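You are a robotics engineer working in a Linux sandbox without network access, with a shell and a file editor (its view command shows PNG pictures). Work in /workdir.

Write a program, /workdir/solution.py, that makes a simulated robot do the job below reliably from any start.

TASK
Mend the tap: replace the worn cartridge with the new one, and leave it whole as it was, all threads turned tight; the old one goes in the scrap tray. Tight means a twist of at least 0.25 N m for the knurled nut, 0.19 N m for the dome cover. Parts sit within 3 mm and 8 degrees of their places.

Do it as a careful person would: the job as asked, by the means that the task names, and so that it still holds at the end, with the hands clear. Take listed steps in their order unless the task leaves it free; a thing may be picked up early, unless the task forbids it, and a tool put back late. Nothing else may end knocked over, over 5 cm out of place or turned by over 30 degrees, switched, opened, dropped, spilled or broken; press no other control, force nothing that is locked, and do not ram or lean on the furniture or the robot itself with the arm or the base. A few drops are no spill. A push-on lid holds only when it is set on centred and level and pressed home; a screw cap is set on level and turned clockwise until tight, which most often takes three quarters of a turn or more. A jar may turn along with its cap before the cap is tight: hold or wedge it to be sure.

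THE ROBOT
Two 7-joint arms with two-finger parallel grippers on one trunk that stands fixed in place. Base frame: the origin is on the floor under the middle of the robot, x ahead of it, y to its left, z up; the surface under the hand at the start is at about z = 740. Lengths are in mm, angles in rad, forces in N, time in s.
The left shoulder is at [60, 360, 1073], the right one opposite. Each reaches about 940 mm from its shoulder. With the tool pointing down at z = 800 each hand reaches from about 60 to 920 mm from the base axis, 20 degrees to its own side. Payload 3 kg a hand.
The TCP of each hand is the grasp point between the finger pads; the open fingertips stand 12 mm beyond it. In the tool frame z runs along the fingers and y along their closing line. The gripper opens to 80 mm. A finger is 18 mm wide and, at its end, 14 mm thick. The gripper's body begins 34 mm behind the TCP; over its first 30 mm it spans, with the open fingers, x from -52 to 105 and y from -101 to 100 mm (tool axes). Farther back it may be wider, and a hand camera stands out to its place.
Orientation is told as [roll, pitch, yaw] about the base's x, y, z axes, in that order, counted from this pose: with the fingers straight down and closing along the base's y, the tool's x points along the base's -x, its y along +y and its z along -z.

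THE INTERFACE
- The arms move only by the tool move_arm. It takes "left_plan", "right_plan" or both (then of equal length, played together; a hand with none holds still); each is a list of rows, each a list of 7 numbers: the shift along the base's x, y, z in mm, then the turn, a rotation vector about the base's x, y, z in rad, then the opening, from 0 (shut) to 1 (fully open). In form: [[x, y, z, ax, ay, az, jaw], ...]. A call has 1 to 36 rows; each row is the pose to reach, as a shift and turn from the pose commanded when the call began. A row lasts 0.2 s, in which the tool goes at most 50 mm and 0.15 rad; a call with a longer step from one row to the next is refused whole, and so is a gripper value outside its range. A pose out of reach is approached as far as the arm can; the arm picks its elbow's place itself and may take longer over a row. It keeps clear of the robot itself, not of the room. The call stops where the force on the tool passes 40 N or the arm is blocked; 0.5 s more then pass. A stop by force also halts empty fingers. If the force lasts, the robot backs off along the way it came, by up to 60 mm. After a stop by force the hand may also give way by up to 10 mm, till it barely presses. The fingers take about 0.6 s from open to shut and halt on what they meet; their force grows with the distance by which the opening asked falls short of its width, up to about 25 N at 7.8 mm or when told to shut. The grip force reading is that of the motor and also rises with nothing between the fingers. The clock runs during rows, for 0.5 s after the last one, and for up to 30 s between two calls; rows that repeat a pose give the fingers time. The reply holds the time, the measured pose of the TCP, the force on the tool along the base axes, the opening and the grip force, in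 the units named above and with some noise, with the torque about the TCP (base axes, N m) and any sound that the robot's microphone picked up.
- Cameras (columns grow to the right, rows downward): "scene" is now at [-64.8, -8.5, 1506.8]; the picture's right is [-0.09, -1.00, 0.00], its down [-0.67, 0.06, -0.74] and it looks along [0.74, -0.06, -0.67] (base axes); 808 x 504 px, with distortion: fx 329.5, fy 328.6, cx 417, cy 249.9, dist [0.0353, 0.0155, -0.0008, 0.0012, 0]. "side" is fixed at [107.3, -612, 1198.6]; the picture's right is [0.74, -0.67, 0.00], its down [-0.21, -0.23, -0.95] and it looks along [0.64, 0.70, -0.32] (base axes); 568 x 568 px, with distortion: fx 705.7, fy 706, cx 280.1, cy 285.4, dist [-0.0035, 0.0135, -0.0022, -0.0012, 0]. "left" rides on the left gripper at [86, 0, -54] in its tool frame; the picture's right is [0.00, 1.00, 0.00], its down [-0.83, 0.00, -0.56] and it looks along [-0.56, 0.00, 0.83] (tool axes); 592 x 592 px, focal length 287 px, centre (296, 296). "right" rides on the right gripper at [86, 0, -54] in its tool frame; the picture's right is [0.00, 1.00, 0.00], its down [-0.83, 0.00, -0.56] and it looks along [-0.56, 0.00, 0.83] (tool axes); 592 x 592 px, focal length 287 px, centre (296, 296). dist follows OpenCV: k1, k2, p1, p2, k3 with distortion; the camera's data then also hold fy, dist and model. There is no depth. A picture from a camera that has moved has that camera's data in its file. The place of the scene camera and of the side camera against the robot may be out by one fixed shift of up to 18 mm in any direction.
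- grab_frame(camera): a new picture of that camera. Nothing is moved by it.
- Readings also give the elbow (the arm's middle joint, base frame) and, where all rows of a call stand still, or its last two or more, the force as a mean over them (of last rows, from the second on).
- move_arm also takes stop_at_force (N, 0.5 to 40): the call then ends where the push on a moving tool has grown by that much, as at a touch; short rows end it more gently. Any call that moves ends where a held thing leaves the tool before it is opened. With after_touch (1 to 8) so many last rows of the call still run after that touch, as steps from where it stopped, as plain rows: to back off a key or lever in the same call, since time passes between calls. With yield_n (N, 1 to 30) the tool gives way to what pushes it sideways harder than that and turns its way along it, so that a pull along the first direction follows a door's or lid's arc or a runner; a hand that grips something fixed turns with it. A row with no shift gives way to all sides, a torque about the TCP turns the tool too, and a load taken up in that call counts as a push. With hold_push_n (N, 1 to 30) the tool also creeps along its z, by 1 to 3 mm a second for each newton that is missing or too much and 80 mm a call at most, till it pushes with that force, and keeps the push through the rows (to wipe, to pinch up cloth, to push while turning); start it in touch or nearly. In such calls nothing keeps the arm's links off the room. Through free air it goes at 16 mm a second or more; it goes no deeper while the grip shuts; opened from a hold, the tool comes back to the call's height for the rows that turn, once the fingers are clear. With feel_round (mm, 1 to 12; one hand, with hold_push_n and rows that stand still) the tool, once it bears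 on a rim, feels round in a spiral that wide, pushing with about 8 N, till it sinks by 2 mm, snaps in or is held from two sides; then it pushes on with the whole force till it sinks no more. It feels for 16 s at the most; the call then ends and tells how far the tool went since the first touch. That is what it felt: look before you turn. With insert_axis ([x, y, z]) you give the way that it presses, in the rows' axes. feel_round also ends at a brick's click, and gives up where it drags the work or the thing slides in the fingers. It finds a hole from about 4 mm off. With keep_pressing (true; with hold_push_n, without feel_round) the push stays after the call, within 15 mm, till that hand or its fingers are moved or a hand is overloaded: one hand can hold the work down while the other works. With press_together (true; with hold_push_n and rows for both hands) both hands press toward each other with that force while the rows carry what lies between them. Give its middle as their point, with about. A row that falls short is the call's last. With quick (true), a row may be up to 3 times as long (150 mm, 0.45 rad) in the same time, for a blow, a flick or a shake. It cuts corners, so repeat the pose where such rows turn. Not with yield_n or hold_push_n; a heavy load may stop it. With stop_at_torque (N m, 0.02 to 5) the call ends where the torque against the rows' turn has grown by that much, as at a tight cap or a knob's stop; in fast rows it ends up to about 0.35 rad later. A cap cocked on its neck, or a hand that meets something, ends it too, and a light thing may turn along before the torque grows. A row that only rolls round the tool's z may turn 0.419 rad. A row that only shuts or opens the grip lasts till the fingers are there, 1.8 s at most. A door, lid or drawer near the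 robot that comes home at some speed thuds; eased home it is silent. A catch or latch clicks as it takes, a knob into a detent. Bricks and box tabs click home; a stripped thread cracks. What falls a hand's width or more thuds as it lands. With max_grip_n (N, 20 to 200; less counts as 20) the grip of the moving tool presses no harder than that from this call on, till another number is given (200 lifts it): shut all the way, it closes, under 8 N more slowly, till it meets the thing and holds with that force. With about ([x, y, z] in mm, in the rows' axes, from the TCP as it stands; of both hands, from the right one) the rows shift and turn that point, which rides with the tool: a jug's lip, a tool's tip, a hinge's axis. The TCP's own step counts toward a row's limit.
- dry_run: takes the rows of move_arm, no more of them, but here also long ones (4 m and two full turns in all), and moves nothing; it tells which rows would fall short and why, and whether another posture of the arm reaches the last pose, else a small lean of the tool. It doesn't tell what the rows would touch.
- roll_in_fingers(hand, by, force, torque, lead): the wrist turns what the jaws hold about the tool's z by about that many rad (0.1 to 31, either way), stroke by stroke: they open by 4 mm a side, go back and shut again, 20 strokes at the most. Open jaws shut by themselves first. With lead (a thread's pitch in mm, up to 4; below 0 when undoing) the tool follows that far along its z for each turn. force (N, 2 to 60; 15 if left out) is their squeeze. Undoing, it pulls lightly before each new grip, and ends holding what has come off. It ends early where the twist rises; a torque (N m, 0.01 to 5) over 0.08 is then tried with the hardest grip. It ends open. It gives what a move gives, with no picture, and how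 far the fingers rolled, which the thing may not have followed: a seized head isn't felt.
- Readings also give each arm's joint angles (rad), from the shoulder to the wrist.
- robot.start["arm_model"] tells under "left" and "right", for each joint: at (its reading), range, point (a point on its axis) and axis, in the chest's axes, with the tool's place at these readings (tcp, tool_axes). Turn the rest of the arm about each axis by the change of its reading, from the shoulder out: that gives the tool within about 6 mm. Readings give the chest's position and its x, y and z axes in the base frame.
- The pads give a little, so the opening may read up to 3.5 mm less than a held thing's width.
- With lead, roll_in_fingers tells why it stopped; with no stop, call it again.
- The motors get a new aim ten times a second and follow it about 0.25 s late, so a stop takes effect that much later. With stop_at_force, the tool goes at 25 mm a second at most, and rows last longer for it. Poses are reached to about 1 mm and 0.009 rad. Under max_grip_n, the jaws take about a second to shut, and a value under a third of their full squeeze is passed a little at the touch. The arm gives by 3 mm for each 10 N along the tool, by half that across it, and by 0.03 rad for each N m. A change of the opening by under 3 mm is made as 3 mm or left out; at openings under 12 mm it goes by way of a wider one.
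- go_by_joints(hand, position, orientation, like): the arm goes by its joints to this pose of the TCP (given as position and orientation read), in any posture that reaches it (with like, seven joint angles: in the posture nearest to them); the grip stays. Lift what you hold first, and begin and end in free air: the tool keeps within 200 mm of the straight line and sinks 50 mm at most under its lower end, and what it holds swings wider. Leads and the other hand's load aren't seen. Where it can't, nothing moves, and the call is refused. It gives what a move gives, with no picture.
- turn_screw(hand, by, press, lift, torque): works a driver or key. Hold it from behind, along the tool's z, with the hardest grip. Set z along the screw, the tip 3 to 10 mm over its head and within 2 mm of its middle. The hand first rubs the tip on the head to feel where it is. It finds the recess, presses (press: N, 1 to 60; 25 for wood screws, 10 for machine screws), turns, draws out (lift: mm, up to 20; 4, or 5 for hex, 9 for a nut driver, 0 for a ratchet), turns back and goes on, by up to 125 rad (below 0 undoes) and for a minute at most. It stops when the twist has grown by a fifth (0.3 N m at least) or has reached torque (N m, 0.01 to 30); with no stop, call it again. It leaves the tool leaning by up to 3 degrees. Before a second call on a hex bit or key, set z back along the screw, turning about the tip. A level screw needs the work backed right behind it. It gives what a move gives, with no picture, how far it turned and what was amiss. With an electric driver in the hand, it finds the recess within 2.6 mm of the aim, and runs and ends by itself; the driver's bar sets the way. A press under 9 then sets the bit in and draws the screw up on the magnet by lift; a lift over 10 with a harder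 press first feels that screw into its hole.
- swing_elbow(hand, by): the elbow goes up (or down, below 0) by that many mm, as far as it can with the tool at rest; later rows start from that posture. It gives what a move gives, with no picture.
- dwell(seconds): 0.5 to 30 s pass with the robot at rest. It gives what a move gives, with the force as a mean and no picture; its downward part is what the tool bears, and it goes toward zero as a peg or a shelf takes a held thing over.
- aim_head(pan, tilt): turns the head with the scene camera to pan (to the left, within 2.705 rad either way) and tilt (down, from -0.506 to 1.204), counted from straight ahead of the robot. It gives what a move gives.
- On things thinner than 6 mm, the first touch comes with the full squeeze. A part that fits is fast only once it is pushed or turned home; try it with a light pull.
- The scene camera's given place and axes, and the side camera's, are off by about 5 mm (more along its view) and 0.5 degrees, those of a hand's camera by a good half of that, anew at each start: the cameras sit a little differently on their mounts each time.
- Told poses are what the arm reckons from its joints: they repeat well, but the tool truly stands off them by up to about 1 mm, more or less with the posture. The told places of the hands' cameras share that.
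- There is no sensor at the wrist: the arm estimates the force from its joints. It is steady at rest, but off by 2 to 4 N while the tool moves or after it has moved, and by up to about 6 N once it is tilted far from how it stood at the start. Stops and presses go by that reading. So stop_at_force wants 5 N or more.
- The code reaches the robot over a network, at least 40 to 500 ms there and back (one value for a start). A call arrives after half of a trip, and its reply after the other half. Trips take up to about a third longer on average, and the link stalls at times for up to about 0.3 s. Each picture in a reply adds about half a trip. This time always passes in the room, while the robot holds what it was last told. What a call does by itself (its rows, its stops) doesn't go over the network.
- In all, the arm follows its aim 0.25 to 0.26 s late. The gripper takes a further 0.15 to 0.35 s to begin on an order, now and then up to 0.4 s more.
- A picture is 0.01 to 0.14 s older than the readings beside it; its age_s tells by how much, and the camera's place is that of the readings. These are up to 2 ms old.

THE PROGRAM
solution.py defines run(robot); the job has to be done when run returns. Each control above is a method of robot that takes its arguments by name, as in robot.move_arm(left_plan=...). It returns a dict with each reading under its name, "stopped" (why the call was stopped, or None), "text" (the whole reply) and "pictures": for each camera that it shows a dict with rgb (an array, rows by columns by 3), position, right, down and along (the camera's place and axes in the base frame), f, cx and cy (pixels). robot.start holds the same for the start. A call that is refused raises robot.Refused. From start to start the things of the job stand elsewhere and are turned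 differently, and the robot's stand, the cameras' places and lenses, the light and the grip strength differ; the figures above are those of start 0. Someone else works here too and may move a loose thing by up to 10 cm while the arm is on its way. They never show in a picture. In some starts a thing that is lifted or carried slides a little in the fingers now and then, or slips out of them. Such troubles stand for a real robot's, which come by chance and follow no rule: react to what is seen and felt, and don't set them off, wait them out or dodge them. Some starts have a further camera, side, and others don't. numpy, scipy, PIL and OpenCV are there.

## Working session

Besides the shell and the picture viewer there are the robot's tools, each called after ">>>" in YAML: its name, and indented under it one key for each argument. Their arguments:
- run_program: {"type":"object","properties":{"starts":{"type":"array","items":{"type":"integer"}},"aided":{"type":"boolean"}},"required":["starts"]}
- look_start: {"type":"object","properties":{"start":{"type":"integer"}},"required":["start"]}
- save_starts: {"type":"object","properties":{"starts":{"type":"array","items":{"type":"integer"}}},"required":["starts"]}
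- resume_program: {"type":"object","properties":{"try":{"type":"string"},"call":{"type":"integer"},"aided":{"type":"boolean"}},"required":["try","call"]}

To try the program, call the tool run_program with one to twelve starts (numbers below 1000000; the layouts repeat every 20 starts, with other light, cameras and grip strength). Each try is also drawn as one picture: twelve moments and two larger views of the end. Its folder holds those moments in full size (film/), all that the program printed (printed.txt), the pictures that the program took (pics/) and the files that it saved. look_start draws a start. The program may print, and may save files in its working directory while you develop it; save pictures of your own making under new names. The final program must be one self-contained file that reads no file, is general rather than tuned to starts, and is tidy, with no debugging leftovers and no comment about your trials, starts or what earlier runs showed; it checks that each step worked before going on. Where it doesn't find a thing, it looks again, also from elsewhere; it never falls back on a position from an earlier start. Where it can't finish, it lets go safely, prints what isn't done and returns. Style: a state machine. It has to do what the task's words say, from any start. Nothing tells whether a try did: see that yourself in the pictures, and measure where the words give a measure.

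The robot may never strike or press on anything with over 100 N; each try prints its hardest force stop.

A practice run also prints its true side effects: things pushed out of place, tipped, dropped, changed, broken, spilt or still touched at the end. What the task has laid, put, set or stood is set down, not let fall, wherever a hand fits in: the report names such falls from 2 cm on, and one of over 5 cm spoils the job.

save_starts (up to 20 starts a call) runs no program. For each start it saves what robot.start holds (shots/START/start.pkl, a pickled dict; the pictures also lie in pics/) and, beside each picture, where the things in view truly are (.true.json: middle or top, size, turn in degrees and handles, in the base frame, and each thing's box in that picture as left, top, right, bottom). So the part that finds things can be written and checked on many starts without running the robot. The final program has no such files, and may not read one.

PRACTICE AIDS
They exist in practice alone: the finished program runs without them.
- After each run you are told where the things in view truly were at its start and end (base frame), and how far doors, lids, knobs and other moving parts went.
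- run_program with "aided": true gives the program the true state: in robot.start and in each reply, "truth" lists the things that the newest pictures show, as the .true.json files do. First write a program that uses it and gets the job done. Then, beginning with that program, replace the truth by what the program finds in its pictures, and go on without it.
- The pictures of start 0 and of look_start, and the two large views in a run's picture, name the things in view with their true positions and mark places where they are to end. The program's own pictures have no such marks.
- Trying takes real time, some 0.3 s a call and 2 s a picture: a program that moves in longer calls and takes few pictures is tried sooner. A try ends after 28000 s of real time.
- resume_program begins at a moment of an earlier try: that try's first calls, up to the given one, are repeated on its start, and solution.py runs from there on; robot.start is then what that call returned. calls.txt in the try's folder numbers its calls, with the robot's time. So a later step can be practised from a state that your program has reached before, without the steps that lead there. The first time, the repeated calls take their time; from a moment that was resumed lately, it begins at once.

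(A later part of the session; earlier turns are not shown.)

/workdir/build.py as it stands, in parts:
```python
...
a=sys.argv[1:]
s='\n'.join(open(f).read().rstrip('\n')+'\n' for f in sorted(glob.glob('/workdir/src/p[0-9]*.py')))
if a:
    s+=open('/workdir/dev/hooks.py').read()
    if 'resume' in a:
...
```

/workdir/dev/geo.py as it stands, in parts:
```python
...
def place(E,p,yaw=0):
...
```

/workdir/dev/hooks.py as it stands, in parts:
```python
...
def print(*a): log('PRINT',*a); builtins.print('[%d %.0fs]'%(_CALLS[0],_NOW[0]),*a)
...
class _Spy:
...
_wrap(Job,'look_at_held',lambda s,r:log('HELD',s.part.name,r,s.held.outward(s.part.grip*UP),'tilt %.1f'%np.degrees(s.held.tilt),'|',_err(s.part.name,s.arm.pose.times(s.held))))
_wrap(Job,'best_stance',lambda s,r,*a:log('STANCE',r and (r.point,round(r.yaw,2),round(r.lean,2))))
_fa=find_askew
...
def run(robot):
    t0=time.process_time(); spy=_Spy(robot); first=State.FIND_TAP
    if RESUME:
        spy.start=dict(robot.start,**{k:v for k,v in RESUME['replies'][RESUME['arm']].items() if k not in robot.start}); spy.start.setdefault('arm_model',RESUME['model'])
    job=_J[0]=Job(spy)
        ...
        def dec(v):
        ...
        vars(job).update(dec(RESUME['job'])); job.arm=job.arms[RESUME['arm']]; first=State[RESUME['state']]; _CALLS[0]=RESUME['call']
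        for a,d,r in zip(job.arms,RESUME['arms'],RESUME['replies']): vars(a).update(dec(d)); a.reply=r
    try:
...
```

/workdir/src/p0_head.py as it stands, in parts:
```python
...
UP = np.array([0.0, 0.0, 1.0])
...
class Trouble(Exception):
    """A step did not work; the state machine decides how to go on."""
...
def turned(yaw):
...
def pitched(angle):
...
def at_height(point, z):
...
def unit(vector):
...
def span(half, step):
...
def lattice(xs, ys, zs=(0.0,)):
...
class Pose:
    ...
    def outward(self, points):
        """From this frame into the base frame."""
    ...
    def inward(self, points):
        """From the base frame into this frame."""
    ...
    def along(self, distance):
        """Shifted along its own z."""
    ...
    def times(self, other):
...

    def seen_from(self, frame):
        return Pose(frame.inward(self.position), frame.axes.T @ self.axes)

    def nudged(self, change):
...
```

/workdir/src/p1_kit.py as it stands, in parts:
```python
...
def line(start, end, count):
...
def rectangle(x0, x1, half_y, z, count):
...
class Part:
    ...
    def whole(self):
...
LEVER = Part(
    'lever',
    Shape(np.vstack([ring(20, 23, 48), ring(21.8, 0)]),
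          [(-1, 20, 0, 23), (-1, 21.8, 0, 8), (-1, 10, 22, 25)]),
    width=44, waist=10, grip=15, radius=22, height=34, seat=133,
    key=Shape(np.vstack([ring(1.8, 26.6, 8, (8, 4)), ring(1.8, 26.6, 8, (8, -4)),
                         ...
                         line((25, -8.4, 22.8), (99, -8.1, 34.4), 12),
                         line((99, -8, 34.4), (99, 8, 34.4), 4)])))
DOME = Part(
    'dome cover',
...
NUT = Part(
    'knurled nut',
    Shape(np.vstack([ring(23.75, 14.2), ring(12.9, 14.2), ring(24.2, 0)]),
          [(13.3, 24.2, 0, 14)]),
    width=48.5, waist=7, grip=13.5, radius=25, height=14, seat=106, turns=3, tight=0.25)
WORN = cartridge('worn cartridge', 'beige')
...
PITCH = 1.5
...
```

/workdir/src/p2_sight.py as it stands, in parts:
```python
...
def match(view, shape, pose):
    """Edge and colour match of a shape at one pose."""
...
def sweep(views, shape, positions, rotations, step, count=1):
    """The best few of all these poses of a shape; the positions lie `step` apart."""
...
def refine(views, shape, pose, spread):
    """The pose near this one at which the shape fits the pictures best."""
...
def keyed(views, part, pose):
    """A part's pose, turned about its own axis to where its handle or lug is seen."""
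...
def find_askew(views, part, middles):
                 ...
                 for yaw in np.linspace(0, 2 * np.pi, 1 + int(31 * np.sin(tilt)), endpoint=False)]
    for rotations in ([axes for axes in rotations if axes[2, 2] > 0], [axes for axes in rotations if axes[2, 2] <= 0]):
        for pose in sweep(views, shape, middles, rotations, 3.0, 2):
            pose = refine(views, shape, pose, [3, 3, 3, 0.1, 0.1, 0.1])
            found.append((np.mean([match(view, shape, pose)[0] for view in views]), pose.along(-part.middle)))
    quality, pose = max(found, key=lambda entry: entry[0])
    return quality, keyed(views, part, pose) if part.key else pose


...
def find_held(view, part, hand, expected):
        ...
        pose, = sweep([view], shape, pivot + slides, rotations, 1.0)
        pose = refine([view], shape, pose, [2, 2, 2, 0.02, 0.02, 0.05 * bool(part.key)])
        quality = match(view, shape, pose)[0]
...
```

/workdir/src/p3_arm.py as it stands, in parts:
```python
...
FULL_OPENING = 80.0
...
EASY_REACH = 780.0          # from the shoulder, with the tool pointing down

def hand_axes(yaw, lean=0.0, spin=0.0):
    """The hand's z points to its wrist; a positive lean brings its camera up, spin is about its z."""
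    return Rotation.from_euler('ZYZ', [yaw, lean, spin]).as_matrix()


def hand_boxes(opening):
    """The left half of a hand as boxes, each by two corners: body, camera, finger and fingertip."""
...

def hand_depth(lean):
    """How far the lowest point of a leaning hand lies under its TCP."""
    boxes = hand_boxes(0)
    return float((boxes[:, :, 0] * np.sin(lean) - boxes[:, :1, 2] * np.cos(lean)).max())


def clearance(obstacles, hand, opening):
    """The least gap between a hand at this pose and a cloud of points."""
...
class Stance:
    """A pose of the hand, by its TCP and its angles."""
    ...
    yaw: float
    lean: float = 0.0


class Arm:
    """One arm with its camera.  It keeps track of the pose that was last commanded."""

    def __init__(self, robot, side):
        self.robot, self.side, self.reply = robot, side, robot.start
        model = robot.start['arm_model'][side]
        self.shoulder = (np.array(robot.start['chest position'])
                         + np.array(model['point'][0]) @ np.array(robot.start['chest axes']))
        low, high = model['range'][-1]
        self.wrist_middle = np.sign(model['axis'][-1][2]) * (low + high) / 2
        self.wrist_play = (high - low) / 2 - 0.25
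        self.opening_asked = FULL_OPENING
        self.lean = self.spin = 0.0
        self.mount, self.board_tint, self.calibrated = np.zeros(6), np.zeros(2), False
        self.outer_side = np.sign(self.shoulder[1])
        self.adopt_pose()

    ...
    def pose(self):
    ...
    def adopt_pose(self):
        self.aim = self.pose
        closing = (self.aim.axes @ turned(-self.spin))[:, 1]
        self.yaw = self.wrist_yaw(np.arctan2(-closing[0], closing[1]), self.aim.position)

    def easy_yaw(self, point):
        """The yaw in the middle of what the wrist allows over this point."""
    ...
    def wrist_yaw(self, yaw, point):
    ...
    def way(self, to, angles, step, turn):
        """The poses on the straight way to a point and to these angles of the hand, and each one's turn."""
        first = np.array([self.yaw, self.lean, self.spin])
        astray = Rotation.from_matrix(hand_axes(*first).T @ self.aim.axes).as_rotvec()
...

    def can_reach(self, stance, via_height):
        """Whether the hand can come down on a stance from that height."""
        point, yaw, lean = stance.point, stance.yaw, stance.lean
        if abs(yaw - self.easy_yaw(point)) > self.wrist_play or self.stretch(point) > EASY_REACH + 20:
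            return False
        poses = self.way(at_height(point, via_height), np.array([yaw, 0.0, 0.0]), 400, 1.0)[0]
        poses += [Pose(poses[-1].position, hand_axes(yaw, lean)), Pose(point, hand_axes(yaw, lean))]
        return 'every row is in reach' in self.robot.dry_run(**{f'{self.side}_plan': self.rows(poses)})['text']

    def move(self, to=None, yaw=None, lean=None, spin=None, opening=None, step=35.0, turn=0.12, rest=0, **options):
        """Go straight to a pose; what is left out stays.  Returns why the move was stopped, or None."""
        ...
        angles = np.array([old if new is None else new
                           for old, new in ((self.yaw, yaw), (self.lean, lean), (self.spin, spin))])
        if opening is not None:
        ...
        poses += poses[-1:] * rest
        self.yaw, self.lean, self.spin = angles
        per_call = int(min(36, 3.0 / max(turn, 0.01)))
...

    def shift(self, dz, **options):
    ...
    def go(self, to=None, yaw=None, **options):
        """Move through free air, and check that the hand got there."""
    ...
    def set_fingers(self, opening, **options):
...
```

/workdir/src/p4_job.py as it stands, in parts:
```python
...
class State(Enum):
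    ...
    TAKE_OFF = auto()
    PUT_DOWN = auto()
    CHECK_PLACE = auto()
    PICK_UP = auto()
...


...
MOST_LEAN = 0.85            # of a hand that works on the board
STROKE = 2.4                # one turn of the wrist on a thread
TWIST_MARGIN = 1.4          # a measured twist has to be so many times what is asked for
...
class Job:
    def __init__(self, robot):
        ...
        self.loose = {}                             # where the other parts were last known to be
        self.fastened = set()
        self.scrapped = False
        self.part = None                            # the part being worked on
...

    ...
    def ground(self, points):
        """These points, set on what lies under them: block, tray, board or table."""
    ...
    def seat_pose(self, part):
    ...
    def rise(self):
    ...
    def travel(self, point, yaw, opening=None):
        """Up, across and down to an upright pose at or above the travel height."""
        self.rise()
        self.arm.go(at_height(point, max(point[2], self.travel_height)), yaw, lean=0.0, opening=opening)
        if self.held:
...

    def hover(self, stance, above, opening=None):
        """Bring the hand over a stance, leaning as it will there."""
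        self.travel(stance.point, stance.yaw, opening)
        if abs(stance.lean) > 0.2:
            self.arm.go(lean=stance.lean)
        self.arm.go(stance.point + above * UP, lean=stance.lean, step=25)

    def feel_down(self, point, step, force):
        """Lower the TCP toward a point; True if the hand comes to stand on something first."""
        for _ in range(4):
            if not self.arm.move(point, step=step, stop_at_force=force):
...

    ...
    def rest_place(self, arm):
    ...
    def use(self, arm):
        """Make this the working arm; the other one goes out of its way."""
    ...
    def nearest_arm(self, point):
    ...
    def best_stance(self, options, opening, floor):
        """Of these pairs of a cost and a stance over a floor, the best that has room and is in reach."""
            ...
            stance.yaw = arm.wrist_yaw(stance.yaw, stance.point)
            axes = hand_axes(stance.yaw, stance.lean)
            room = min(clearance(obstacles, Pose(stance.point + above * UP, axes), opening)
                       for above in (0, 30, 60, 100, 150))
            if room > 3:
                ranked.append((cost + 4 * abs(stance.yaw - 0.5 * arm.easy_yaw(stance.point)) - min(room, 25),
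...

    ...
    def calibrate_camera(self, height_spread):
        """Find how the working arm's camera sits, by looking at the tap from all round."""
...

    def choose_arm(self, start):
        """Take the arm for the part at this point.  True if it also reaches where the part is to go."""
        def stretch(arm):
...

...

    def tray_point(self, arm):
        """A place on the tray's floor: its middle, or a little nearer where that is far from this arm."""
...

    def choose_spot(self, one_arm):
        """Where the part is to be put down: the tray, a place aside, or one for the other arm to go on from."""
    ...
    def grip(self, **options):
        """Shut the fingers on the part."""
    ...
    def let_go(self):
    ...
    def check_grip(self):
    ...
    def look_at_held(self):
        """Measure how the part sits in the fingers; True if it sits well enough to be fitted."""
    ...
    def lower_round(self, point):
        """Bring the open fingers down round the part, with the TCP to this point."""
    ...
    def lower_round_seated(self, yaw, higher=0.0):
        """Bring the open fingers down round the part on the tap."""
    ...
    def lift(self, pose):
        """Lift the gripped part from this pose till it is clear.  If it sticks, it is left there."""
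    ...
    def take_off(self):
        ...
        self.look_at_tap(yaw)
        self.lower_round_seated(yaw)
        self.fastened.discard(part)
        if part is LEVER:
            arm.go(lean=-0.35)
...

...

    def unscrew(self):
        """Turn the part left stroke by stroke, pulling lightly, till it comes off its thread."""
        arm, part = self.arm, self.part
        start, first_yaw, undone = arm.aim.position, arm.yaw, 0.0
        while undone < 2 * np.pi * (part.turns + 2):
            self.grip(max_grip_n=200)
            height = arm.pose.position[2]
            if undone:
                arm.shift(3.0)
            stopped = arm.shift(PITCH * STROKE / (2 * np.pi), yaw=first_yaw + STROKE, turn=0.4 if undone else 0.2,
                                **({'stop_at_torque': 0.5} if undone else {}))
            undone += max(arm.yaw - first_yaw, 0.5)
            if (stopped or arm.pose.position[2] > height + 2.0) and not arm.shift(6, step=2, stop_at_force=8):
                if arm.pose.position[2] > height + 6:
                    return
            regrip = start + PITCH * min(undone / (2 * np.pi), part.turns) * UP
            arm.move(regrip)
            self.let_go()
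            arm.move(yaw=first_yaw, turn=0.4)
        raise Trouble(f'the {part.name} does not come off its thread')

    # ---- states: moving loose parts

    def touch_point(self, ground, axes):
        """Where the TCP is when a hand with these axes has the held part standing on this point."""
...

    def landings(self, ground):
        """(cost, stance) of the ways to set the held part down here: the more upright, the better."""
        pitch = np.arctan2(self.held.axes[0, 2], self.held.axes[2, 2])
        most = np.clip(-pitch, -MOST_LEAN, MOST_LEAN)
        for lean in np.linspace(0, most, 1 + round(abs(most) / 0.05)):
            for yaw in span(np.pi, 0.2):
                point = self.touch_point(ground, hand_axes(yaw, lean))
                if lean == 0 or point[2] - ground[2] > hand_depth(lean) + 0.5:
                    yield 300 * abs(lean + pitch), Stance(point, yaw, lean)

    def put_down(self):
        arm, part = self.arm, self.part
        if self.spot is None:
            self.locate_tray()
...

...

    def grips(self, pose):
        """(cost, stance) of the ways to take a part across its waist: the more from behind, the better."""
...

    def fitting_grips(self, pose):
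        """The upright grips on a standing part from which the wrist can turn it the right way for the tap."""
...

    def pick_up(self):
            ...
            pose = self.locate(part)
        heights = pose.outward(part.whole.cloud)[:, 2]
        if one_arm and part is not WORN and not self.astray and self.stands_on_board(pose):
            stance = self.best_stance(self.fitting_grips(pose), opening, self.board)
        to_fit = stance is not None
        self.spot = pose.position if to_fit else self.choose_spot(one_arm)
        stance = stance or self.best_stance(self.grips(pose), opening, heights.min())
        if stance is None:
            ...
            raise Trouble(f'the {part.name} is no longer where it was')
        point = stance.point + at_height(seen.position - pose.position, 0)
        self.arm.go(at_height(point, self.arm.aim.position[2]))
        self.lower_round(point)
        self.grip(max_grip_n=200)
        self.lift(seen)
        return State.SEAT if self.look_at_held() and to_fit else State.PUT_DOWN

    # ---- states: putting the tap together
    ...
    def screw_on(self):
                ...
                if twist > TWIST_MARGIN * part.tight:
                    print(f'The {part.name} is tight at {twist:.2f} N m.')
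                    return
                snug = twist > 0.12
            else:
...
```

View /workdir/v/m1.png

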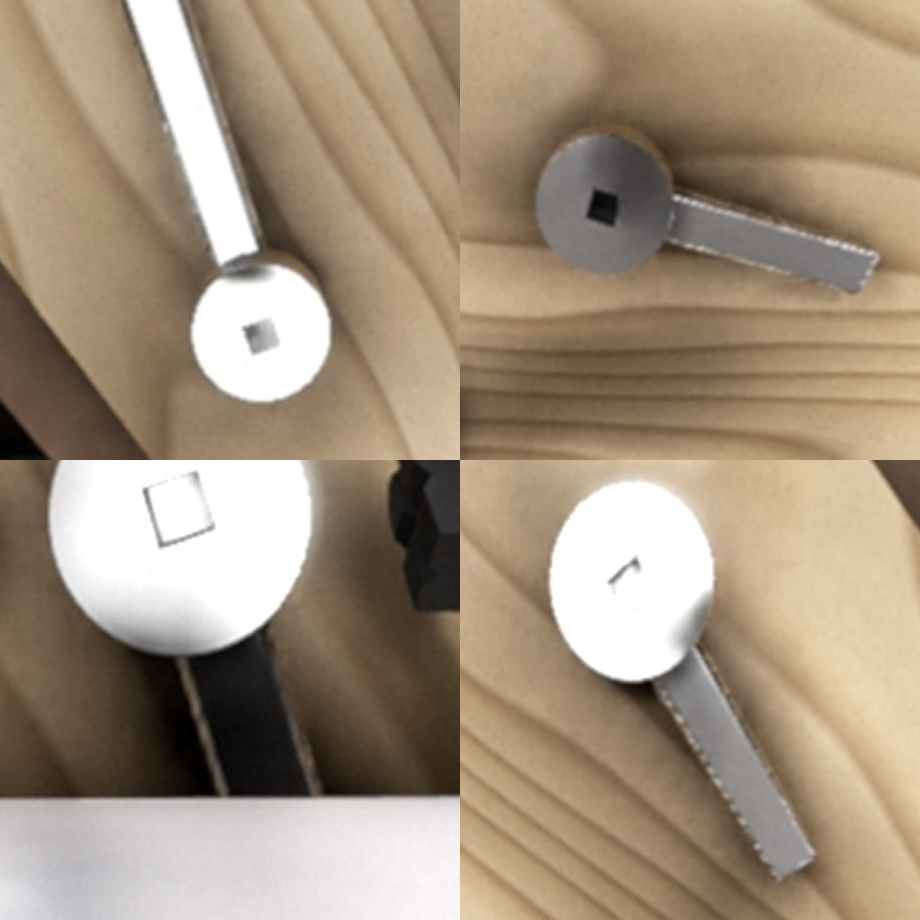

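```bash
cd /workdir && rm -rf /tmp/src_019 && cp -r src /tmp/src_019 && python - <<'E'
import re
def sub(f,a,b,n=1):
    s=open(f).read(); assert s.count(a)>=1,(f,a); assert n==0 or s.count(a)==n,(f,a,s.count(a)); open(f,'w').write(s.replace(a,b))
A='src/p3_arm.py'
sub(A,'''def hand_axes(yaw, lean=0.0, spin=0.0):
    """The hand's z points to its wrist; a positive lean brings its camera up, spin is about its z."""
    return Rotation.from_euler('ZYZ', [yaw, lean, spin]).as_matrix()
''','''def hand_axes(yaw, lean=0.0, cant=0.0):
    """The hand's z points to its wrist; a positive lean brings its camera up, cant tips it sideways."""
    return turned(yaw) @ Rotation.from_rotvec([cant, lean, 0.0]).as_matrix()


def hand_angles(axes):
    """Yaw, lean and cant of a hand with these axes."""
    _, _, z, w = Rotation.from_matrix(axes).as_quat()
    yaw = 2 * np.arctan2(z, w)
    cant, lean, _ = Rotation.from_matrix(turned(-yaw) @ axes).as_rotvec()
    return yaw, lean, cant
''')
sub(A,'''def hand_depth(lean):
    """How far the lowest point of a leaning hand lies under its TCP."""
    boxes = hand_boxes(0)
    return float((boxes[:, :, 0] * np.sin(lean) - boxes[:, :1, 2] * np.cos(lean)).max())
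''','''def hand_cloud(opening):
    """Points all through the front of a hand."""
    half = np.vstack([lattice(*np.linspace(low, np.minimum(high, [60, 110, 60]), 12).T)
                      for low, high in hand_boxes(opening)])
    return np.vstack([half, half * [1, -1, 1]])


def hand_depth(axes, opening):
    """How far the lowest point of a hand with these axes lies under its TCP."""
    down = -axes[2]
    down[1] = abs(down[1])
    return float((hand_boxes(opening) * down).max(1).sum(1).max())
''')
sub(A,'''    lean: float = 0.0


class Arm''','''    lean: float = 0.0
    cant: float = 0.0

    @classmethod
    def of(cls, pose):
        return cls(pose.position, *hand_angles(pose.axes))

    @property
    def axes(self):
        return hand_axes(self.yaw, self.lean, self.cant)

    @property
    def way_out(self):
        """The steepest way up along which the fingers slide past what is between them."""
        closing = self.axes[:, 1]
        return unit(UP - closing[2] * closing)


class Arm''')
sub(A,"self.lean = self.spin = 0.0","self.lean = self.cant = 0.0")
sub(A,'''        closing = (self.aim.axes @ turned(-self.spin))[:, 1]
        self.yaw = self.wrist_yaw(np.arctan2(-closing[0], closing[1]), self.aim.position)
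''','''        self.yaw = self.wrist_yaw(hand_angles(self.aim.axes)[0], self.aim.position)
''')
sub(A,"first = np.array([self.yaw, self.lean, self.spin])","first = np.array([self.yaw, self.lean, self.cant])")
sub(A,'''        point, yaw, lean = stance.point, stance.yaw, stance.lean
''','''        point, yaw = stance.point, stance.yaw
''')
sub(A,"[Pose(poses[-1].position, hand_axes(yaw, lean)), Pose(point, hand_axes(yaw, lean))]","[Pose(poses[-1].position, stance.axes), Pose(point, stance.axes)]")
sub(A,"lean=None, spin=None,","lean=None, cant=None,")
sub(A,"(self.spin, spin)","(self.cant, cant)")
sub(A,"self.yaw, self.lean, self.spin = angles","self.yaw, self.lean, self.cant = angles")

K='src/p1_kit.py'
sub(K,'''                         line((99, -8, 34.4), (99, 8, 34.4), 4)])))''','''                         line((99, -8, 34.4), (99, 8, 34.4), 4)])))''')

S='src/p2_sight.py'
sub(S,"[2, 2, 2, 0.02, 0.02, 0.05 * bool(part.key)]","[2, 2, 2, 0.02, 0.02, 0]")
E
cat > dev/x2.py <<'E'
def _exp(job,first):
    L,R=job.arms; M=np.array([430.,0,job.board+235])
    for arm in (L,R):
        job.use(arm)
        lev=Rotation.from_rotvec([-arm.outer_side*np.pi/2,0,0]).as_matrix()
        out=[]
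        for yaw in arm.easy_yaw(M)+span(np.pi,np.pi/8):
            st=Stance.of(Pose(M,lev@turned(yaw))); st.yaw=arm.wrist_yaw(st.yaw,M)
            out.append('%.2f:%d'%(st.yaw,arm.can_reach(st,M[2])))
        print(arm.side,'easy %.2f'%arm.easy_yaw(M),' '.join(out))
EXPERIMENT=_exp
E
python build.py dev resume runs/019_start5 115 exp dev/x2.py
```

```text
1806 lines
```

>>> resume_program:
  try: "019_start5"
  call: 115
  aided: true

```text
start 5: the program ran to its end; ended at 209 s after 27 calls; force stops 0; side effects: none; picture: runs/020_start5/film.png
truly, at the start (base frame, mm): new cartridge middle [565.0, -155.0, 788.0], turned 151.0 degrees; dome cover middle [690.0, 95.0, 869.0], turned -90.0 degrees; mixer lever middle [651.0, 95.0, 902.0], turned -90.0 degrees; scrap top [670.0, -235.0, 756.0], turned -90.0 degrees; old mixer tap middle [626.0, 95.0, 810.0], turned -90.0 degrees; tap kit board middle [620.0, 95.0, 746.0], turned -90.0 degrees; scrap tray middle [670.0, -235.0, 766.0], turned -90.0 degrees
truly, at the end (base frame, mm): new cartridge middle [565.0, -155.0, 788.0], turned 151.0 degrees; dome cover middle [690.0, 95.0, 869.0], turned -89.0 degrees; mixer lever middle [535.0, 295.0, 765.0], turned -12.0 degrees; worn cartridge middle [689.0, 95.0, 866.0], turned -90.0 degrees; scrap top [670.0, -235.0, 756.0], turned -90.0 degrees; folded work shorts middle [652.0, -536.0, 764.0], turned -89.0 degrees; folded work shorts middle [634.0, -550.0, 748.0], turned -91.0 degrees
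[128 0s] left easy -1.56 -4.70:0 -4.31:0 -3.91:0 -3.52:0 -3.13:0 -2.74:1 -2.34:1 -1.95:1 -1.56:1 -1.16:1 -0.77:1 -0.38:1 0.01:1 0.41:1 0.80:1 1.19:0 -4.70:0
[142 208s] right easy 1.56 -1.58:0 -1.19:0 -0.80:1 -0.41:1 -0.01:1 0.38:1 0.77:1 1.16:1 1.56:1 1.95:1 2.34:1 2.74:1 3.13:1 3.52:0 3.91:0 4.31:0 -1.58:0
```

```bash
cd /workdir && cat > /tmp/ed.py <<'E'
def sub(f,a,b,n=1):
    f='/workdir/src/'+{'H':'p0_head.py','K':'p1_kit.py','S':'p2_sight.py','A':'p3_arm.py','J':'p4_job.py'}.get(f,'../'+f)
    s=open(f).read(); assert s.count(a)>=1,(f,a); assert n==0 or s.count(a)==n,(f,a,s.count(a)); open(f,'w').write(s.replace(a,b))
def between(f,start,end,new):
    f='/workdir/src/'+{'H':'p0_head.py','K':'p1_kit.py','S':'p2_sight.py','A':'p3_arm.py','J':'p4_job.py'}.get(f,'../'+f)
    s=open(f).read(); assert s.count(start)==1,(start,s.count(start)); i=s.index(start); j=s.index(end,i+1); open(f,'w').write(s[:i]+new+s[j:])
E
python - <<'E'
exec(open('/tmp/ed.py').read())
sub('H','''    def seen_from(self, frame):
        return Pose(frame.inward(self.position), frame.axes.T @ self.axes)
''','''    def inverse(self):
        return Pose(self.inward(np.zeros(3)), self.axes.T)

    def seen_from(self, frame):
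        return frame.inverse().times(self)
''')
sub('K','''DOME = Part(''','''HANDLE = np.vstack([line((24, y, z), (99, y, z + 11.6), 25)[:, :3] for y in (-8, 0, 8) for z in (15, 22.8)])
DOME = Part(''')
sub('K','''                         line((99, -8, 34.4), (99, 8, 34.4), 4)])))''','''                         line((99, -8, 34.4), (99, 8, 34.4), 4),
                         rectangle(-4.8, 4.8, 4.8, 0, 3)])))''')
sub('S','''    for rotations in ([axes for axes in rotations if axes[2, 2] > 0], [axes for axes in rotations if axes[2, 2] <= 0]):
        for pose in sweep(views, shape, middles, rotations, 3.0, 2):
            pose = refine(views, shape, pose, [3, 3, 3, 0.1, 0.1, 0.1])
            found.append((np.mean([match(view, shape, pose)[0] for view in views]), pose.along(-part.middle)))
    quality, pose = max(found, key=lambda entry: entry[0])
    return quality, keyed(views, part, pose) if part.key else pose
''','''    for side in (1, -1):
        for pose in sweep(views, shape, middles, [axes for axes in rotations if side * axes[2, 2] > -0.1], 3.0, 2):
            pose = refine(views, shape, pose, [3, 3, 3, 0.1, 0.1, 0.1])
            found.append((np.mean([match(view, shape, pose)[0] for view in views]), pose.along(-part.middle)))
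    quality, pose = max(found, key=lambda entry: entry[0])
    if part.key:
        pose = refine(views, part.all_round + part.key, keyed(views, part, pose), [1, 1, 1, 0.1, 0.1, 0.1])
    return quality, pose
''')
sub('J','''    PUT_DOWN = auto()
''','''    HAND_OVER = auto()
    PUT_DOWN = auto()
''')
sub('J','''        self.fastened = set()
''','''        self.tight = {NUT, DOME}                    # whose threads are turned tight
        self.fastened = set()                       # put back and seen to be home
''')
sub('J','''yaw, lean=0.0, opening=opening)''','''yaw, lean=0.0, cant=0.0, opening=opening)''')
between('J','    def hover(','    def feel_down(','''    def hover(self, stance, above, opening=None):
        """Bring the hand over a stance, tilted as it will be there."""
        tilt = dict(lean=stance.lean, cant=stance.cant)
        point = stance.point + above * stance.way_out / stance.way_out[2]
        self.travel(point, stance.yaw, opening)
        if np.hypot(stance.lean, stance.cant) > 0.2:
            self.arm.go(**tilt)
        self.arm.go(point, step=25, **tilt)

''')
sub('J','''            axes = hand_axes(stance.yaw, stance.lean)
            room = min(clearance(obstacles, Pose(stance.point + above * UP, axes), opening)
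                       for above in (0, 30, 60, 100, 150))
''','''            axes, way_out = stance.axes, stance.way_out
            room = min(clearance(obstacles, Pose(stance.point + out * way_out + above * UP, axes), opening)
                       for out, above in ((0, 0), (30, 0), (40, 25), (40, 60), (40, 110)))
''')
between('J','    def unscrew(','    # ---- states: moving loose parts','''    def unscrew(self):
        """Turn the part left stroke by stroke, pulling lightly, till it comes off its thread."""
        arm, part = self.arm, self.part
        lowest = self.seat_pose(part).along(part.grip).position
        first_yaw, climb = arm.yaw, PITCH * STROKE / (2 * np.pi)
        for _ in range(3 * part.turns + 6):
            self.grip(max_grip_n=200)
            start, height = arm.aim.position, arm.pose.position[2]
            if part in self.tight:
                self.tight.discard(part)
                arm.shift(climb, yaw=first_yaw + STROKE, turn=0.2)
            else:
                arm.shift(3.0)
                stopped = arm.shift(climb, yaw=first_yaw + STROKE, turn=0.4, stop_at_torque=0.5)
                if stopped or arm.pose.position[2] > height + 2.0:
                    if not arm.shift(6, step=2, stop_at_force=8) and arm.pose.position[2] > height + 6:
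                        return
            risen = start[2] - lowest[2] + climb * (arm.yaw - first_yaw) / STROKE
            arm.move(lowest + min(risen, PITCH * part.turns) * UP)
            self.let_go()
            arm.move(yaw=first_yaw, turn=0.4)
        raise Trouble(f'the {part.name} does not come off its thread')

''')
sub('J','''        self.lower_round_seated(yaw)
        self.fastened.discard(part)
''','''        self.lower_round_seated(yaw, 0.0 if part in self.tight else PITCH * part.turns)
        self.fastened.discard(part)
''')
sub('J','''                    print(f'The {part.name} is tight at {twist:.2f} N m.')
''','''                    print(f'The {part.name} is tight at {twist:.2f} N m.')
                    self.tight.add(part)
''')
between('J','    def landings(','    def put_down(','''    def landings(self, ground):
        """(cost, stance) of the ways to set the held part down here: the squarer on one end, the better."""
        axis = self.held.axes[:, 2] * (-1 if self.held.tilt > np.pi / 2 + 0.3 else 1)
        pitch = np.arctan2(axis[0], axis[2])
        most = np.clip(-pitch, -MOST_LEAN, MOST_LEAN)
        for lean in np.linspace(0, most, 1 + round(abs(most) / 0.05)):
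            for yaw in span(np.pi, 0.2):
                axes = hand_axes(yaw, lean)
                point = self.touch_point(ground, axes)
                if lean == 0 or point[2] - ground[2] > hand_depth(axes, 0) + 0.5:
                    yield 300 * abs(lean + pitch), Stance(point, yaw, lean)

''')
between('J','    def grips(','    def fitting_grips(','''    def grips(self, pose, opening, floor):
        """(cost, stance) of the ways to take a part across its waist: the more along its axis, the better."""
        part = self.part
        level = np.arctan2(pose.axes[2, 1], pose.axes[2, 0])
        for spin, angle, _ in lattice(level + span(np.pi, np.pi / 16)[1:], span(np.pi, np.pi / 22)[1:]):
            axes, from_foot = pose.axes @ turned(spin) @ pitched(angle), abs(angle) > np.pi / 2
            if axes[2, 2] < np.cos(MOST_LEAN + 0.02):
                continue
            point = pose.along(2 * part.waist - part.grip if from_foot else part.grip).position
            point += 3 * abs(np.sin(angle)) * axes[:, 2]
            point[2] = max(point[2], floor + hand_depth(axes, opening) + 1.4)
            if (np.linalg.norm(point - pose.along(part.waist).position) < 12.5
                    and self.clear_of_handle(Pose(point, axes).seen_from(pose))):
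                off_axis = np.pi - abs(angle) + 0.4 if from_foot else abs(angle)
                yield 100 * off_axis + 60 * abs(axes[2, 1]), Stance.of(Pose(point, axes))

    def clear_of_handle(self, hand):
        """Whether the fingers can shut at this pose in the part's frame without meeting a handle."""
        return self.part is not LEVER or clearance(HANDLE, hand, LEVER.width) > 2

''')
sub('J','''        heights = pose.outward(part.whole.cloud)[:, 2]
        if one_arm''','''        heights = pose.outward(part.whole.cloud)[:, 2]
        floor = max(heights.min(), self.ground(pose.along(part.waist).position)[2])
        if one_arm''')
sub('J','''self.best_stance(self.grips(pose), opening, heights.min())''','''self.best_stance(self.grips(pose, opening, floor), opening, floor)''')
sub('J','''        point = stance.point + at_height(seen.position - pose.position, 0)
        self.arm.go(at_height(point, self.arm.aim.position[2]))
        self.lower_round(point)
        self.grip(max_grip_n=200)
        self.lift(seen)
        return State.SEAT if self.look_at_held() and to_fit else State.PUT_DOWN
''','''        moved = at_height(seen.position - pose.position, 0)
        self.arm.go(self.arm.aim.position + moved)
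        self.lower_round(stance.point + moved)
        self.grip(max_grip_n=200)
        self.lift(seen)
        if self.look_at_held() and to_fit:
            return State.SEAT
        return State.HAND_OVER if self.held.tilt > np.pi / 2 + 0.3 else State.PUT_DOWN

    def meeting(self, giver, taker):
        """Stances of two hands that face each other, the taker's with its usual grip on the held part."""
        part, offer = self.part, self.held.inverse()
        fingers = offer.outward(hand_cloud(part.width + 12))
        takes = [Pose(part.grip * UP, turned(spin)) for spin in span(np.pi, np.pi / 12)[1:]]
        middle = np.array([MEETING_AHEAD, 0.0, self.board + MEETING_HEIGHT])
        level = Rotation.from_rotvec([-taker.outer_side * np.pi / 2, 0, 0]).as_matrix()
        obstacles, ranked = self.obstacles(part), []
        for take in filter(self.clear_of_handle, takes):
            room = clearance(fingers, take, part.width + 16)
            for roll in span(np.pi, np.pi / 6)[1:] if room > 4 else ():
                poses = [Pose(middle, level @ turned(roll)).times(hand) for hand in (offer, take)]
                if all(clearance(obstacles, pose, FULL_OPENING) > 15 for pose in poses):
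                    stances = [Stance.of(pose) for pose in poses]
                    for arm, stance in zip((giver, taker), stances):
                        stance.yaw = arm.wrist_yaw(stance.yaw, middle)
                    ranked.append((sum(abs(stance.yaw - 0.6 * arm.easy_yaw(middle))
                                       for arm, stance in zip((giver, taker), stances)) - room / 4, stances))
        for _, (offered, taken) in sorted(ranked, key=lambda entry: entry[0])[:30]:
            if giver.can_reach(offered, middle[2]) and taker.can_reach(taken, middle[2]):
                return offered, taken
        return None

    def hand_over(self):
        """Turn a part the right way up: the other hand takes it from its top."""
        giver, part = self.arm, self.part
        taker, = (arm for arm in self.arms if arm is not giver)
        self.rise()
        stances = self.meeting(giver, taker)
        if stances is None:
            return State.PUT_DOWN
        offered, taken = stances
        self.travel(offered.point, offered.yaw)
        giver.go(lean=offered.lean, cant=offered.cant)
        self.check_grip()
        taker.go(taken.point + 170 * taken.axes[:, 2], taken.yaw, opening=part.width + 16)
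        try:
            taker.go(lean=taken.lean, cant=taken.cant)
            taker.go(taken.point + 45 * taken.axes[:, 2], step=20)
            if all(taker.move(taken.point, step=4, stop_at_force=10) for _ in range(2)):
                raise Trouble(f'the other hand does not get round the {part.name}')
            taker.set_fingers(0, max_grip_n=200)
            if abs(taker.opening - part.width) > 4:
                taker.set_fingers(part.width + 16)
                raise Trouble(f'the other hand has not got the {part.name}')
            held = giver.pose.times(self.held).seen_from(taker.pose)
            self.let_go()
            self.arm, self.held = taker, held
        finally:
            self.back_off(giver if self.arm is taker else taker)
        self.spot = self.choose_spot(self.reaches_goal(taker))
        self.look_at_held()
        return State.PUT_DOWN

    def back_off(self, arm):
        """Draw an empty hand back along its fingers, and take it to its resting place."""
        arm.move(arm.aim.along(60).position, step=8)
        arm.move(arm.aim.along(110).position)
        arm.move(self.rest_place(arm), 0.0, lean=0.0, cant=0.0)
''')
between('J','    def choose_arm(','    def tray_point(','''    def stretch_to_goal(self, arm):
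        return arm.stretch(self.tray_point(arm) if self.part is WORN else self.tap.position)

    def reaches_goal(self, arm):
        return self.stretch_to_goal(arm) < EASY_REACH

    def choose_arm(self, start):
        """Take the arm for the part at this point.  True if it also reaches where the part is to go."""
        able = [arm for arm in self.arms if self.reaches_goal(arm) and arm.stretch(start) < EASY_REACH]
        self.use(min(able, default=self.nearest_arm(start),
                     key=lambda arm: max(arm.stretch(start), self.stretch_to_goal(arm)) - 30 * arm.calibrated))
        if not self.arm.calibrated and self.arm.stretch(self.tap.position) < EASY_REACH + 60:
            self.calibrate_camera(0.3)
        return bool(able)

''')
sub('J','''STROKE = 2.4 ''','''MEETING_AHEAD = 420.0       # of the robot: where one hand gives a part to the other
MEETING_HEIGHT = 235.0      # of that place above the board
STROKE = 2.4 ''')
sub('dev/hooks.py',"round(r.lean,2))))","round(r.lean,2),round(r.cant,2))))")
sub('dev/hooks.py',"vars(a).update(dec(d)); a.reply=r","vars(a).update(dec(d)); a.reply=r; vars(a).pop('spin',0)")
E
cat > dev/x3.py <<'E'
def _exp(job,first):
    job.tight={NUT,DOME}
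    import types
    def stop(): return State.END
    job.choose=stop
    f=job.back_off
    def bo(arm):
        job.robot.grab_frame(camera='scene'); job.robot.grab_frame(camera='left'); job.robot.grab_frame(camera='right'); f(arm)
    job.back_off=bo
    return first
EXPERIMENT=_exp
E
python build.py dev resume runs/019_start5 115 exp dev/x3.py
```

```text
1894 lines
```

>>> resume_program:
  try: "019_start5"
  call: 115
  aided: true

```text
start 5: the program ran to its end; ended at 205 s after 0 calls; force stops 0; side effects: none; picture: runs/021_start5/film.png
truly, at the start (base frame, mm): new cartridge middle [565.0, -155.0, 788.0], turned 151.0 degrees; dome cover middle [690.0, 95.0, 869.0], turned -90.0 degrees; mixer lever middle [651.0, 95.0, 902.0], turned -90.0 degrees; scrap top [670.0, -235.0, 756.0], turned -90.0 degrees; old mixer tap middle [626.0, 95.0, 810.0], turned -90.0 degrees; tap kit board middle [620.0, 95.0, 746.0], turned -90.0 degrees; scrap tray middle [670.0, -235.0, 766.0], turned -90.0 degrees
truly, at the end (base frame, mm): new cartridge middle [565.0, -155.0, 788.0], turned 151.0 degrees; dome cover middle [690.0, 95.0, 869.0], turned -89.0 degrees; mixer lever middle [535.0, 295.0, 765.0], turned -12.0 degrees; worn cartridge middle [689.0, 95.0, 866.0], turned -90.0 degrees; scrap top [670.0, -235.0, 756.0], turned -90.0 degrees; old mixer tap middle [626.0, 95.0, 810.0], turned -90.0 degrees; tap kit board middle [620.0, 95.0, 746.0], turned -90.0 degrees; tap leaflet middle [904.0, 223.0, 873.0], turned -87.0 degrees; folded work shorts middle [652.0, -536.0, 764.0], turned -89.0 degrees; folded work shorts middle [634.0, -550.0, 748.0], turned -91.0 degrees
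[115 0s]                ~~~~~~^^^^^^
  File "solution.py", line 1847, in <lambda>
    if _s is not State.END: _wrap(Job,_s.name.lower(),before=lambda s,n=_s.name:_snap(s,n))
                                                                                ~~~~~^^^^^
  File "solution.py", line 1845, in _snap
    pickle.dump({'state':n,'job':enc(d),'arm':s.arms.index(s.arm),'arms':[enc({k:v for k,v in vars(a).items() if k not in('robot','reply')}) for a in s.arms],'replies':[{k:v for k,v in a.reply.items() if k!='pictures'} for a in s.arms]},open('s%03d.pkl'%_CALLS[0],'wb'))
    ~~~~~~~~~~~^^^^^^^^^^^^^^^^^^^^^^^^^^^^^^^^^^^^^^^^^^^^^^^^^^^^^^^^^^^^^^^^^^^^^^^^^^^^^^^^^^^^^^^^^^^^^^^^^^^^^^^^^^^^^^^^^^^^^^^^^^^^^^^^^^^^^^^^^^^^^^^^^^^^^^^^^^^^^^^^^^^^^^^^^^^^^^^^^^^^^^^^^^^^^^^^^^^^^^^^^^^^^^^^^^^^^^^^^^^^^^^^^^^^^^^^^^^^^^^^^^^^^^^^^^^^^^^
AttributeError: Can't get local object '_exp.<locals>.stop'
```

```bash
cd /workdir && cat > dev/x3.py <<'E'
def _exp(job,first):
    job.tight={NUT,DOME}
    Job.choose=lambda s: State.CHECK_PLACE if s.astray else State.END
    f=Job.back_off
    def bo(s,arm):
        job.robot.grab_frame(camera='scene'); job.robot.grab_frame(camera='left'); job.robot.grab_frame(camera='right'); f(s,arm)
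    Job.back_off=bo
    return first
EXPERIMENT=_exp
E
python build.py dev resume runs/019_start5 115 exp dev/x3.py
```

```text
1892 lines
```

>>> resume_program:
  try: "019_start5"
  call: 115
  aided: true

```text
start 5: the program ran to its end; ended at 260 s after 33 calls; force stops 0; side effects: mt lever is still touched; picture: runs/022_start5/film.png
truly, at the start (base frame, mm): new cartridge middle [565.0, -155.0, 788.0], turned 151.0 degrees; dome cover middle [690.0, 95.0, 869.0], turned -90.0 degrees; mixer lever middle [651.0, 95.0, 902.0], turned -90.0 degrees; scrap top [670.0, -235.0, 756.0], turned -90.0 degrees; old mixer tap middle [626.0, 95.0, 810.0], turned -90.0 degrees; tap kit board middle [620.0, 95.0, 746.0], turned -90.0 degrees; scrap tray middle [670.0, -235.0, 766.0], turned -90.0 degrees
truly, at the end (base frame, mm): new cartridge middle [565.0, -155.0, 788.0], turned 151.0 degrees; dome cover middle [690.0, 95.0, 869.0], turned -89.0 degrees; mixer lever middle [580.0, 304.0, 955.0], turned 119.0 degrees; worn cartridge middle [689.0, 95.0, 866.0], turned -90.0 degrees; scrap top [670.0, -235.0, 756.0], turned -90.0 degrees; old mixer tap middle [626.0, 95.0, 810.0], turned -90.0 degrees; tap kit board middle [620.0, 95.0, 746.0], turned -90.0 degrees; tap leaflet middle [904.0, 223.0, 873.0], turned -87.0 degrees
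[145 253s] HAND_OVER: there is no free place on the board
[145 253s] RECOVER: there is no free place on the board
[145 253s] RECOVER: there is no free place on the board
[145 253s] RECOVER: there is no free place on the board
[145 253s] RECOVER: there is no free place on the board
[145 253s] RECOVER: there is no free place on the board
[145 253s] RECOVER: there is no free place on the board
[148 260s] GIVE_UP: the right hand did not get where it should
[148 260s] Not done: the new cartridge is not fast in its place; the knurled nut is not fast in its place; the dome cover is not fast in its place; the lever is not fast in its place; the worn cartridge is not in the scrap tray.
```

```bash
cd /workdir && cut -c1-240 runs/022_start5/log.txt | head -60; ls runs/022_start5/pics | tail
```

```text
 115    0.0 STATE PICK_UP lever left
 117  206.0    move l 2 [22.5 38.5 20. ] 0.00  -> [568.8, 296.5, 972.8] [0.0, 0.0, 0.093] F [-0.2, -1.6, -0.2] Mz -0.1 op 14.0 0.0 
 118  206.0    picture left
 118  206.0 SPOT [548.8 294.3 752.5]
 119  206.0 STANCE (array([526.3, 256.3, 774.9]), np.float64(0.66), np.float64(-0.06), np.float64(-0.03))
 120  208.9    move l 5 [-42.8 -39.3 -20. ] 0.57  -> [525.6, 257.1, 952.5] [0.0, -0.005, 0.665] F [0.0, -0.3, 0.3] Mz -0.07 op 63.8 0.1 
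 121  210.9    move l 7 [   0.     0.  -150.1] -0.00  -> [525.2, 257.5, 802.4] [-0.028, -0.063, 0.66] F [0.2, -0.5, 0.6] Mz -0.11 op 63.8 0.1 
 122  210.9    picture left
 123  211.9    move l 1 [-0.1 -0.1  0. ] 0.00  -> [526.1, 257.0, 802.6] [-0.028, -0.063, 0.66] F [0.1, -0.2, 0.3] Mz -0.07 op 63.8 0.0 
 124  213.9    move l 7 [  0.4  -0.6 -27.5] 0.00 {'stop_at_force': 10} -> [526.5, 256.2, 774.4] [-0.028, -0.063, 0.66] F [1.1, -1.2, 0.2] Mz -0.06 op 63.8 0.0 
 125  215.4    move l 2 [0. 0. 0.] 0.00 {'max_grip_n': 200} -> [526.5, 256.1, 774.5] [-0.028, -0.063, 0.66] F [1.2, -1.3, 0.2] Mz -0.08 op 44.2 26.5 
 126  216.6    move l 3 [ 0.  0. 12.] 0.00 {'stop_at_force': 11} -> [525.7, 256.6, 787.0] [-0.028, -0.061, 0.66] F [-0.2, -0.4, -1.2] Mz -0.15 op 44.2 27.3 
 127  216.6    picture left
 127  216.6 HELD lever False [-0.4  0.8 -9.9] tilt 176.0 | [525.5 256.5 792.1] yaw 78.2 tilt 177.3 ERR [-16.7 -77.   35.1] -179.8 truetilt 176
 127  216.6 STATE HAND_OVER lever left
 128  218.8    move l 7 [  0.    0.  165.6] 0.00  -> [525.8, 256.4, 952.0] [-0.028, -0.059, 0.66] F [0.0, -1.2, -2.5] Mz -0.03 op 44.2 26.8 
 131  223.1    move l 17 [-106.3 -261.3   35.2] -1.94  -> [419.8, -5.4, 987.9] [0.0, -0.002, -1.278] F [1.3, -0.3, -1.2] Mz 0.0 op 44.2 26.8 
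 132  227.3    move l 18 [0. 0. 0.] -0.00  -> [420.2, -4.8, 987.8] [-1.721, -1.229, 0.098] F [-1.9, -1.8, 0.3] Mz 0.24 op 44.2 26.7 
 133  229.9    move r 10 [  20.  301. -105.] -0.26  -> [420.2, -184.9, 987.4] [0.002, 0.002, -0.264] F [-0.2, -1.8, -0.1] Mz 0.15 op 59.6 0.0 
 134  233.8    move r 16 [0. 0. 0.] 0.00  -> [420.8, -185.6, 988.1] [1.576, 0.256, -0.002] F [-0.3, 1.9, -4.1] Mz 0.49 op 59.6 0.2 
 135  235.8    move r 7 [  0. 125.   0.] 0.00  -> [420.7, -59.7, 987.4] [1.574, 0.256, 0.0] F [-0.1, 2.2, -3.5] Mz 0.5 op 59.6 0.1 
 136  238.8    move r 12 [ 0. 45.  0.] 0.00 {'stop_at_force': 10} -> [420.3, -14.6, 987.1] [1.574, 0.256, 0.0] F [-0.1, 1.0, -2.9] Mz 0.45 op 59.6 0.0 
 137  240.6    move r 2 [0. 0. 0.] 0.00 {'max_grip_n': 200} -> [420.4, -14.5, 988.2] [1.574, 0.26, -0.002] F [0.4, 1.0, -0.6] Mz 0.62 op 43.8 26.8 
 138  242.0    move l 2 [0. 0. 0.] 0.00  -> [420.5, -5.0, 987.9] [-1.712, -1.227, 0.08] F [-2.5, -0.7, 2.3] Mz 0.49 op 56.1 0.0 
 139  242.0    picture scene
 140  242.0    picture left
 141  242.0    picture right
 142  244.6    move l 8 [ 3.  59.9 -2.9] 0.00  -> [422.6, 55.1, 985.1] [-1.71, -1.227, 0.08] F [-3.0, -2.1, 1.7] Mz 0.43 op 56.1 0.1 
 143  245.9    move l 4 [  5.5 109.7  -5.3] 0.00  -> [428.8, 165.3, 980.1] [-1.709, -1.227, 0.079] F [-2.1, -1.4, 0.8] Mz 0.47 op 56.1 0.0 
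 144  251.5    move l 25 [-25.2 287.1 101. ] 0.93  -> [403.1, 452.2, 1081.1] [-0.061, -0.159, -0.129] F [1.1, -0.6, 0.2] Mz -0.11 op 56.1 0.1 
 145  252.7    move l 3 [-3.  34.4 12.1] 0.14  -> [400.3, 486.2, 1092.6] [0.0, 0.0, -0.004] F [0.0, -1.7, 1.0] Mz 0.02 op 56.1 0.1 
 145  252.7 PRINT HAND_OVER: there is no free place on the board
 145  252.7 STATE RECOVER lever right
 145  252.7 PRINT RECOVER: there is no free place on the board
 145  252.7 STATE RECOVER lever right
 145  252.7 PRINT RECOVER: there is no free place on the board
 145  252.7 STATE RECOVER lever right
 145  252.7 PRINT RECOVER: there is no free place on the board
 145  252.7 STATE RECOVER lever right
 145  252.7 PRINT RECOVER: there is no free place on the board
 145  252.7 STATE RECOVER lever right
 145  252.7 PRINT RECOVER: there is no free place on the board
 145  252.7 STATE RECOVER lever right
 145  252.7 PRINT RECOVER: there is no free place on the board
 145  252.7 STATE GIVE_UP lever right
 146  257.8    move r 17 [128.4 308.8 -35.7] -0.00  -> [545.0, 286.3, 953.4] [0.037, 0.015, -0.261] F [-0.1, -1.3, -0.7] Mz 0.19 op 43.8 26.8 ['right hand out of reach, approached as far as the arm can: row 17 (row 17: the arm is stretched;
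 147  258.6    move r 1 [ 3.8  8.  -0.9] -0.00  -> [545.1, 286.2, 953.7] [0.037, 0.015, -0.261] F [0.0, -1.3, -0.8] Mz 0.19 op 43.8 27.0 ['right hand out of reach, approached as far as the arm can: row 1 (row 1: the arm is stretched; short 
 148  259.5    move r 1 [ 3.7  8.1 -1.2] -0.00  -> [545.7, 285.4, 953.2] [0.037, 0.015, -0.261] F [0.1, -1.1, -0.7] Mz 0.29 op 43.8 27.1 ['right hand out of reach, approached as far as the arm can: row 1 (row 1: the arm is stretched; short 
 148  259.5 PRINT GIVE_UP: the right hand did not get where it should
 148  259.5 PRINT Not done: the new cartridge is not fast in its place; the knurled nut is not fast in its place; the dome cover is not fast in its place; the lever is not fast in its place; the worn cartridge is not in the scrap tray.
 148  259.5 END cpu 2
148_left.json
148_left.png
154_left.json
154_left.png
168_scene.json
168_scene.png
169_left.json
169_left.png
170_right.json
170_right.png
```

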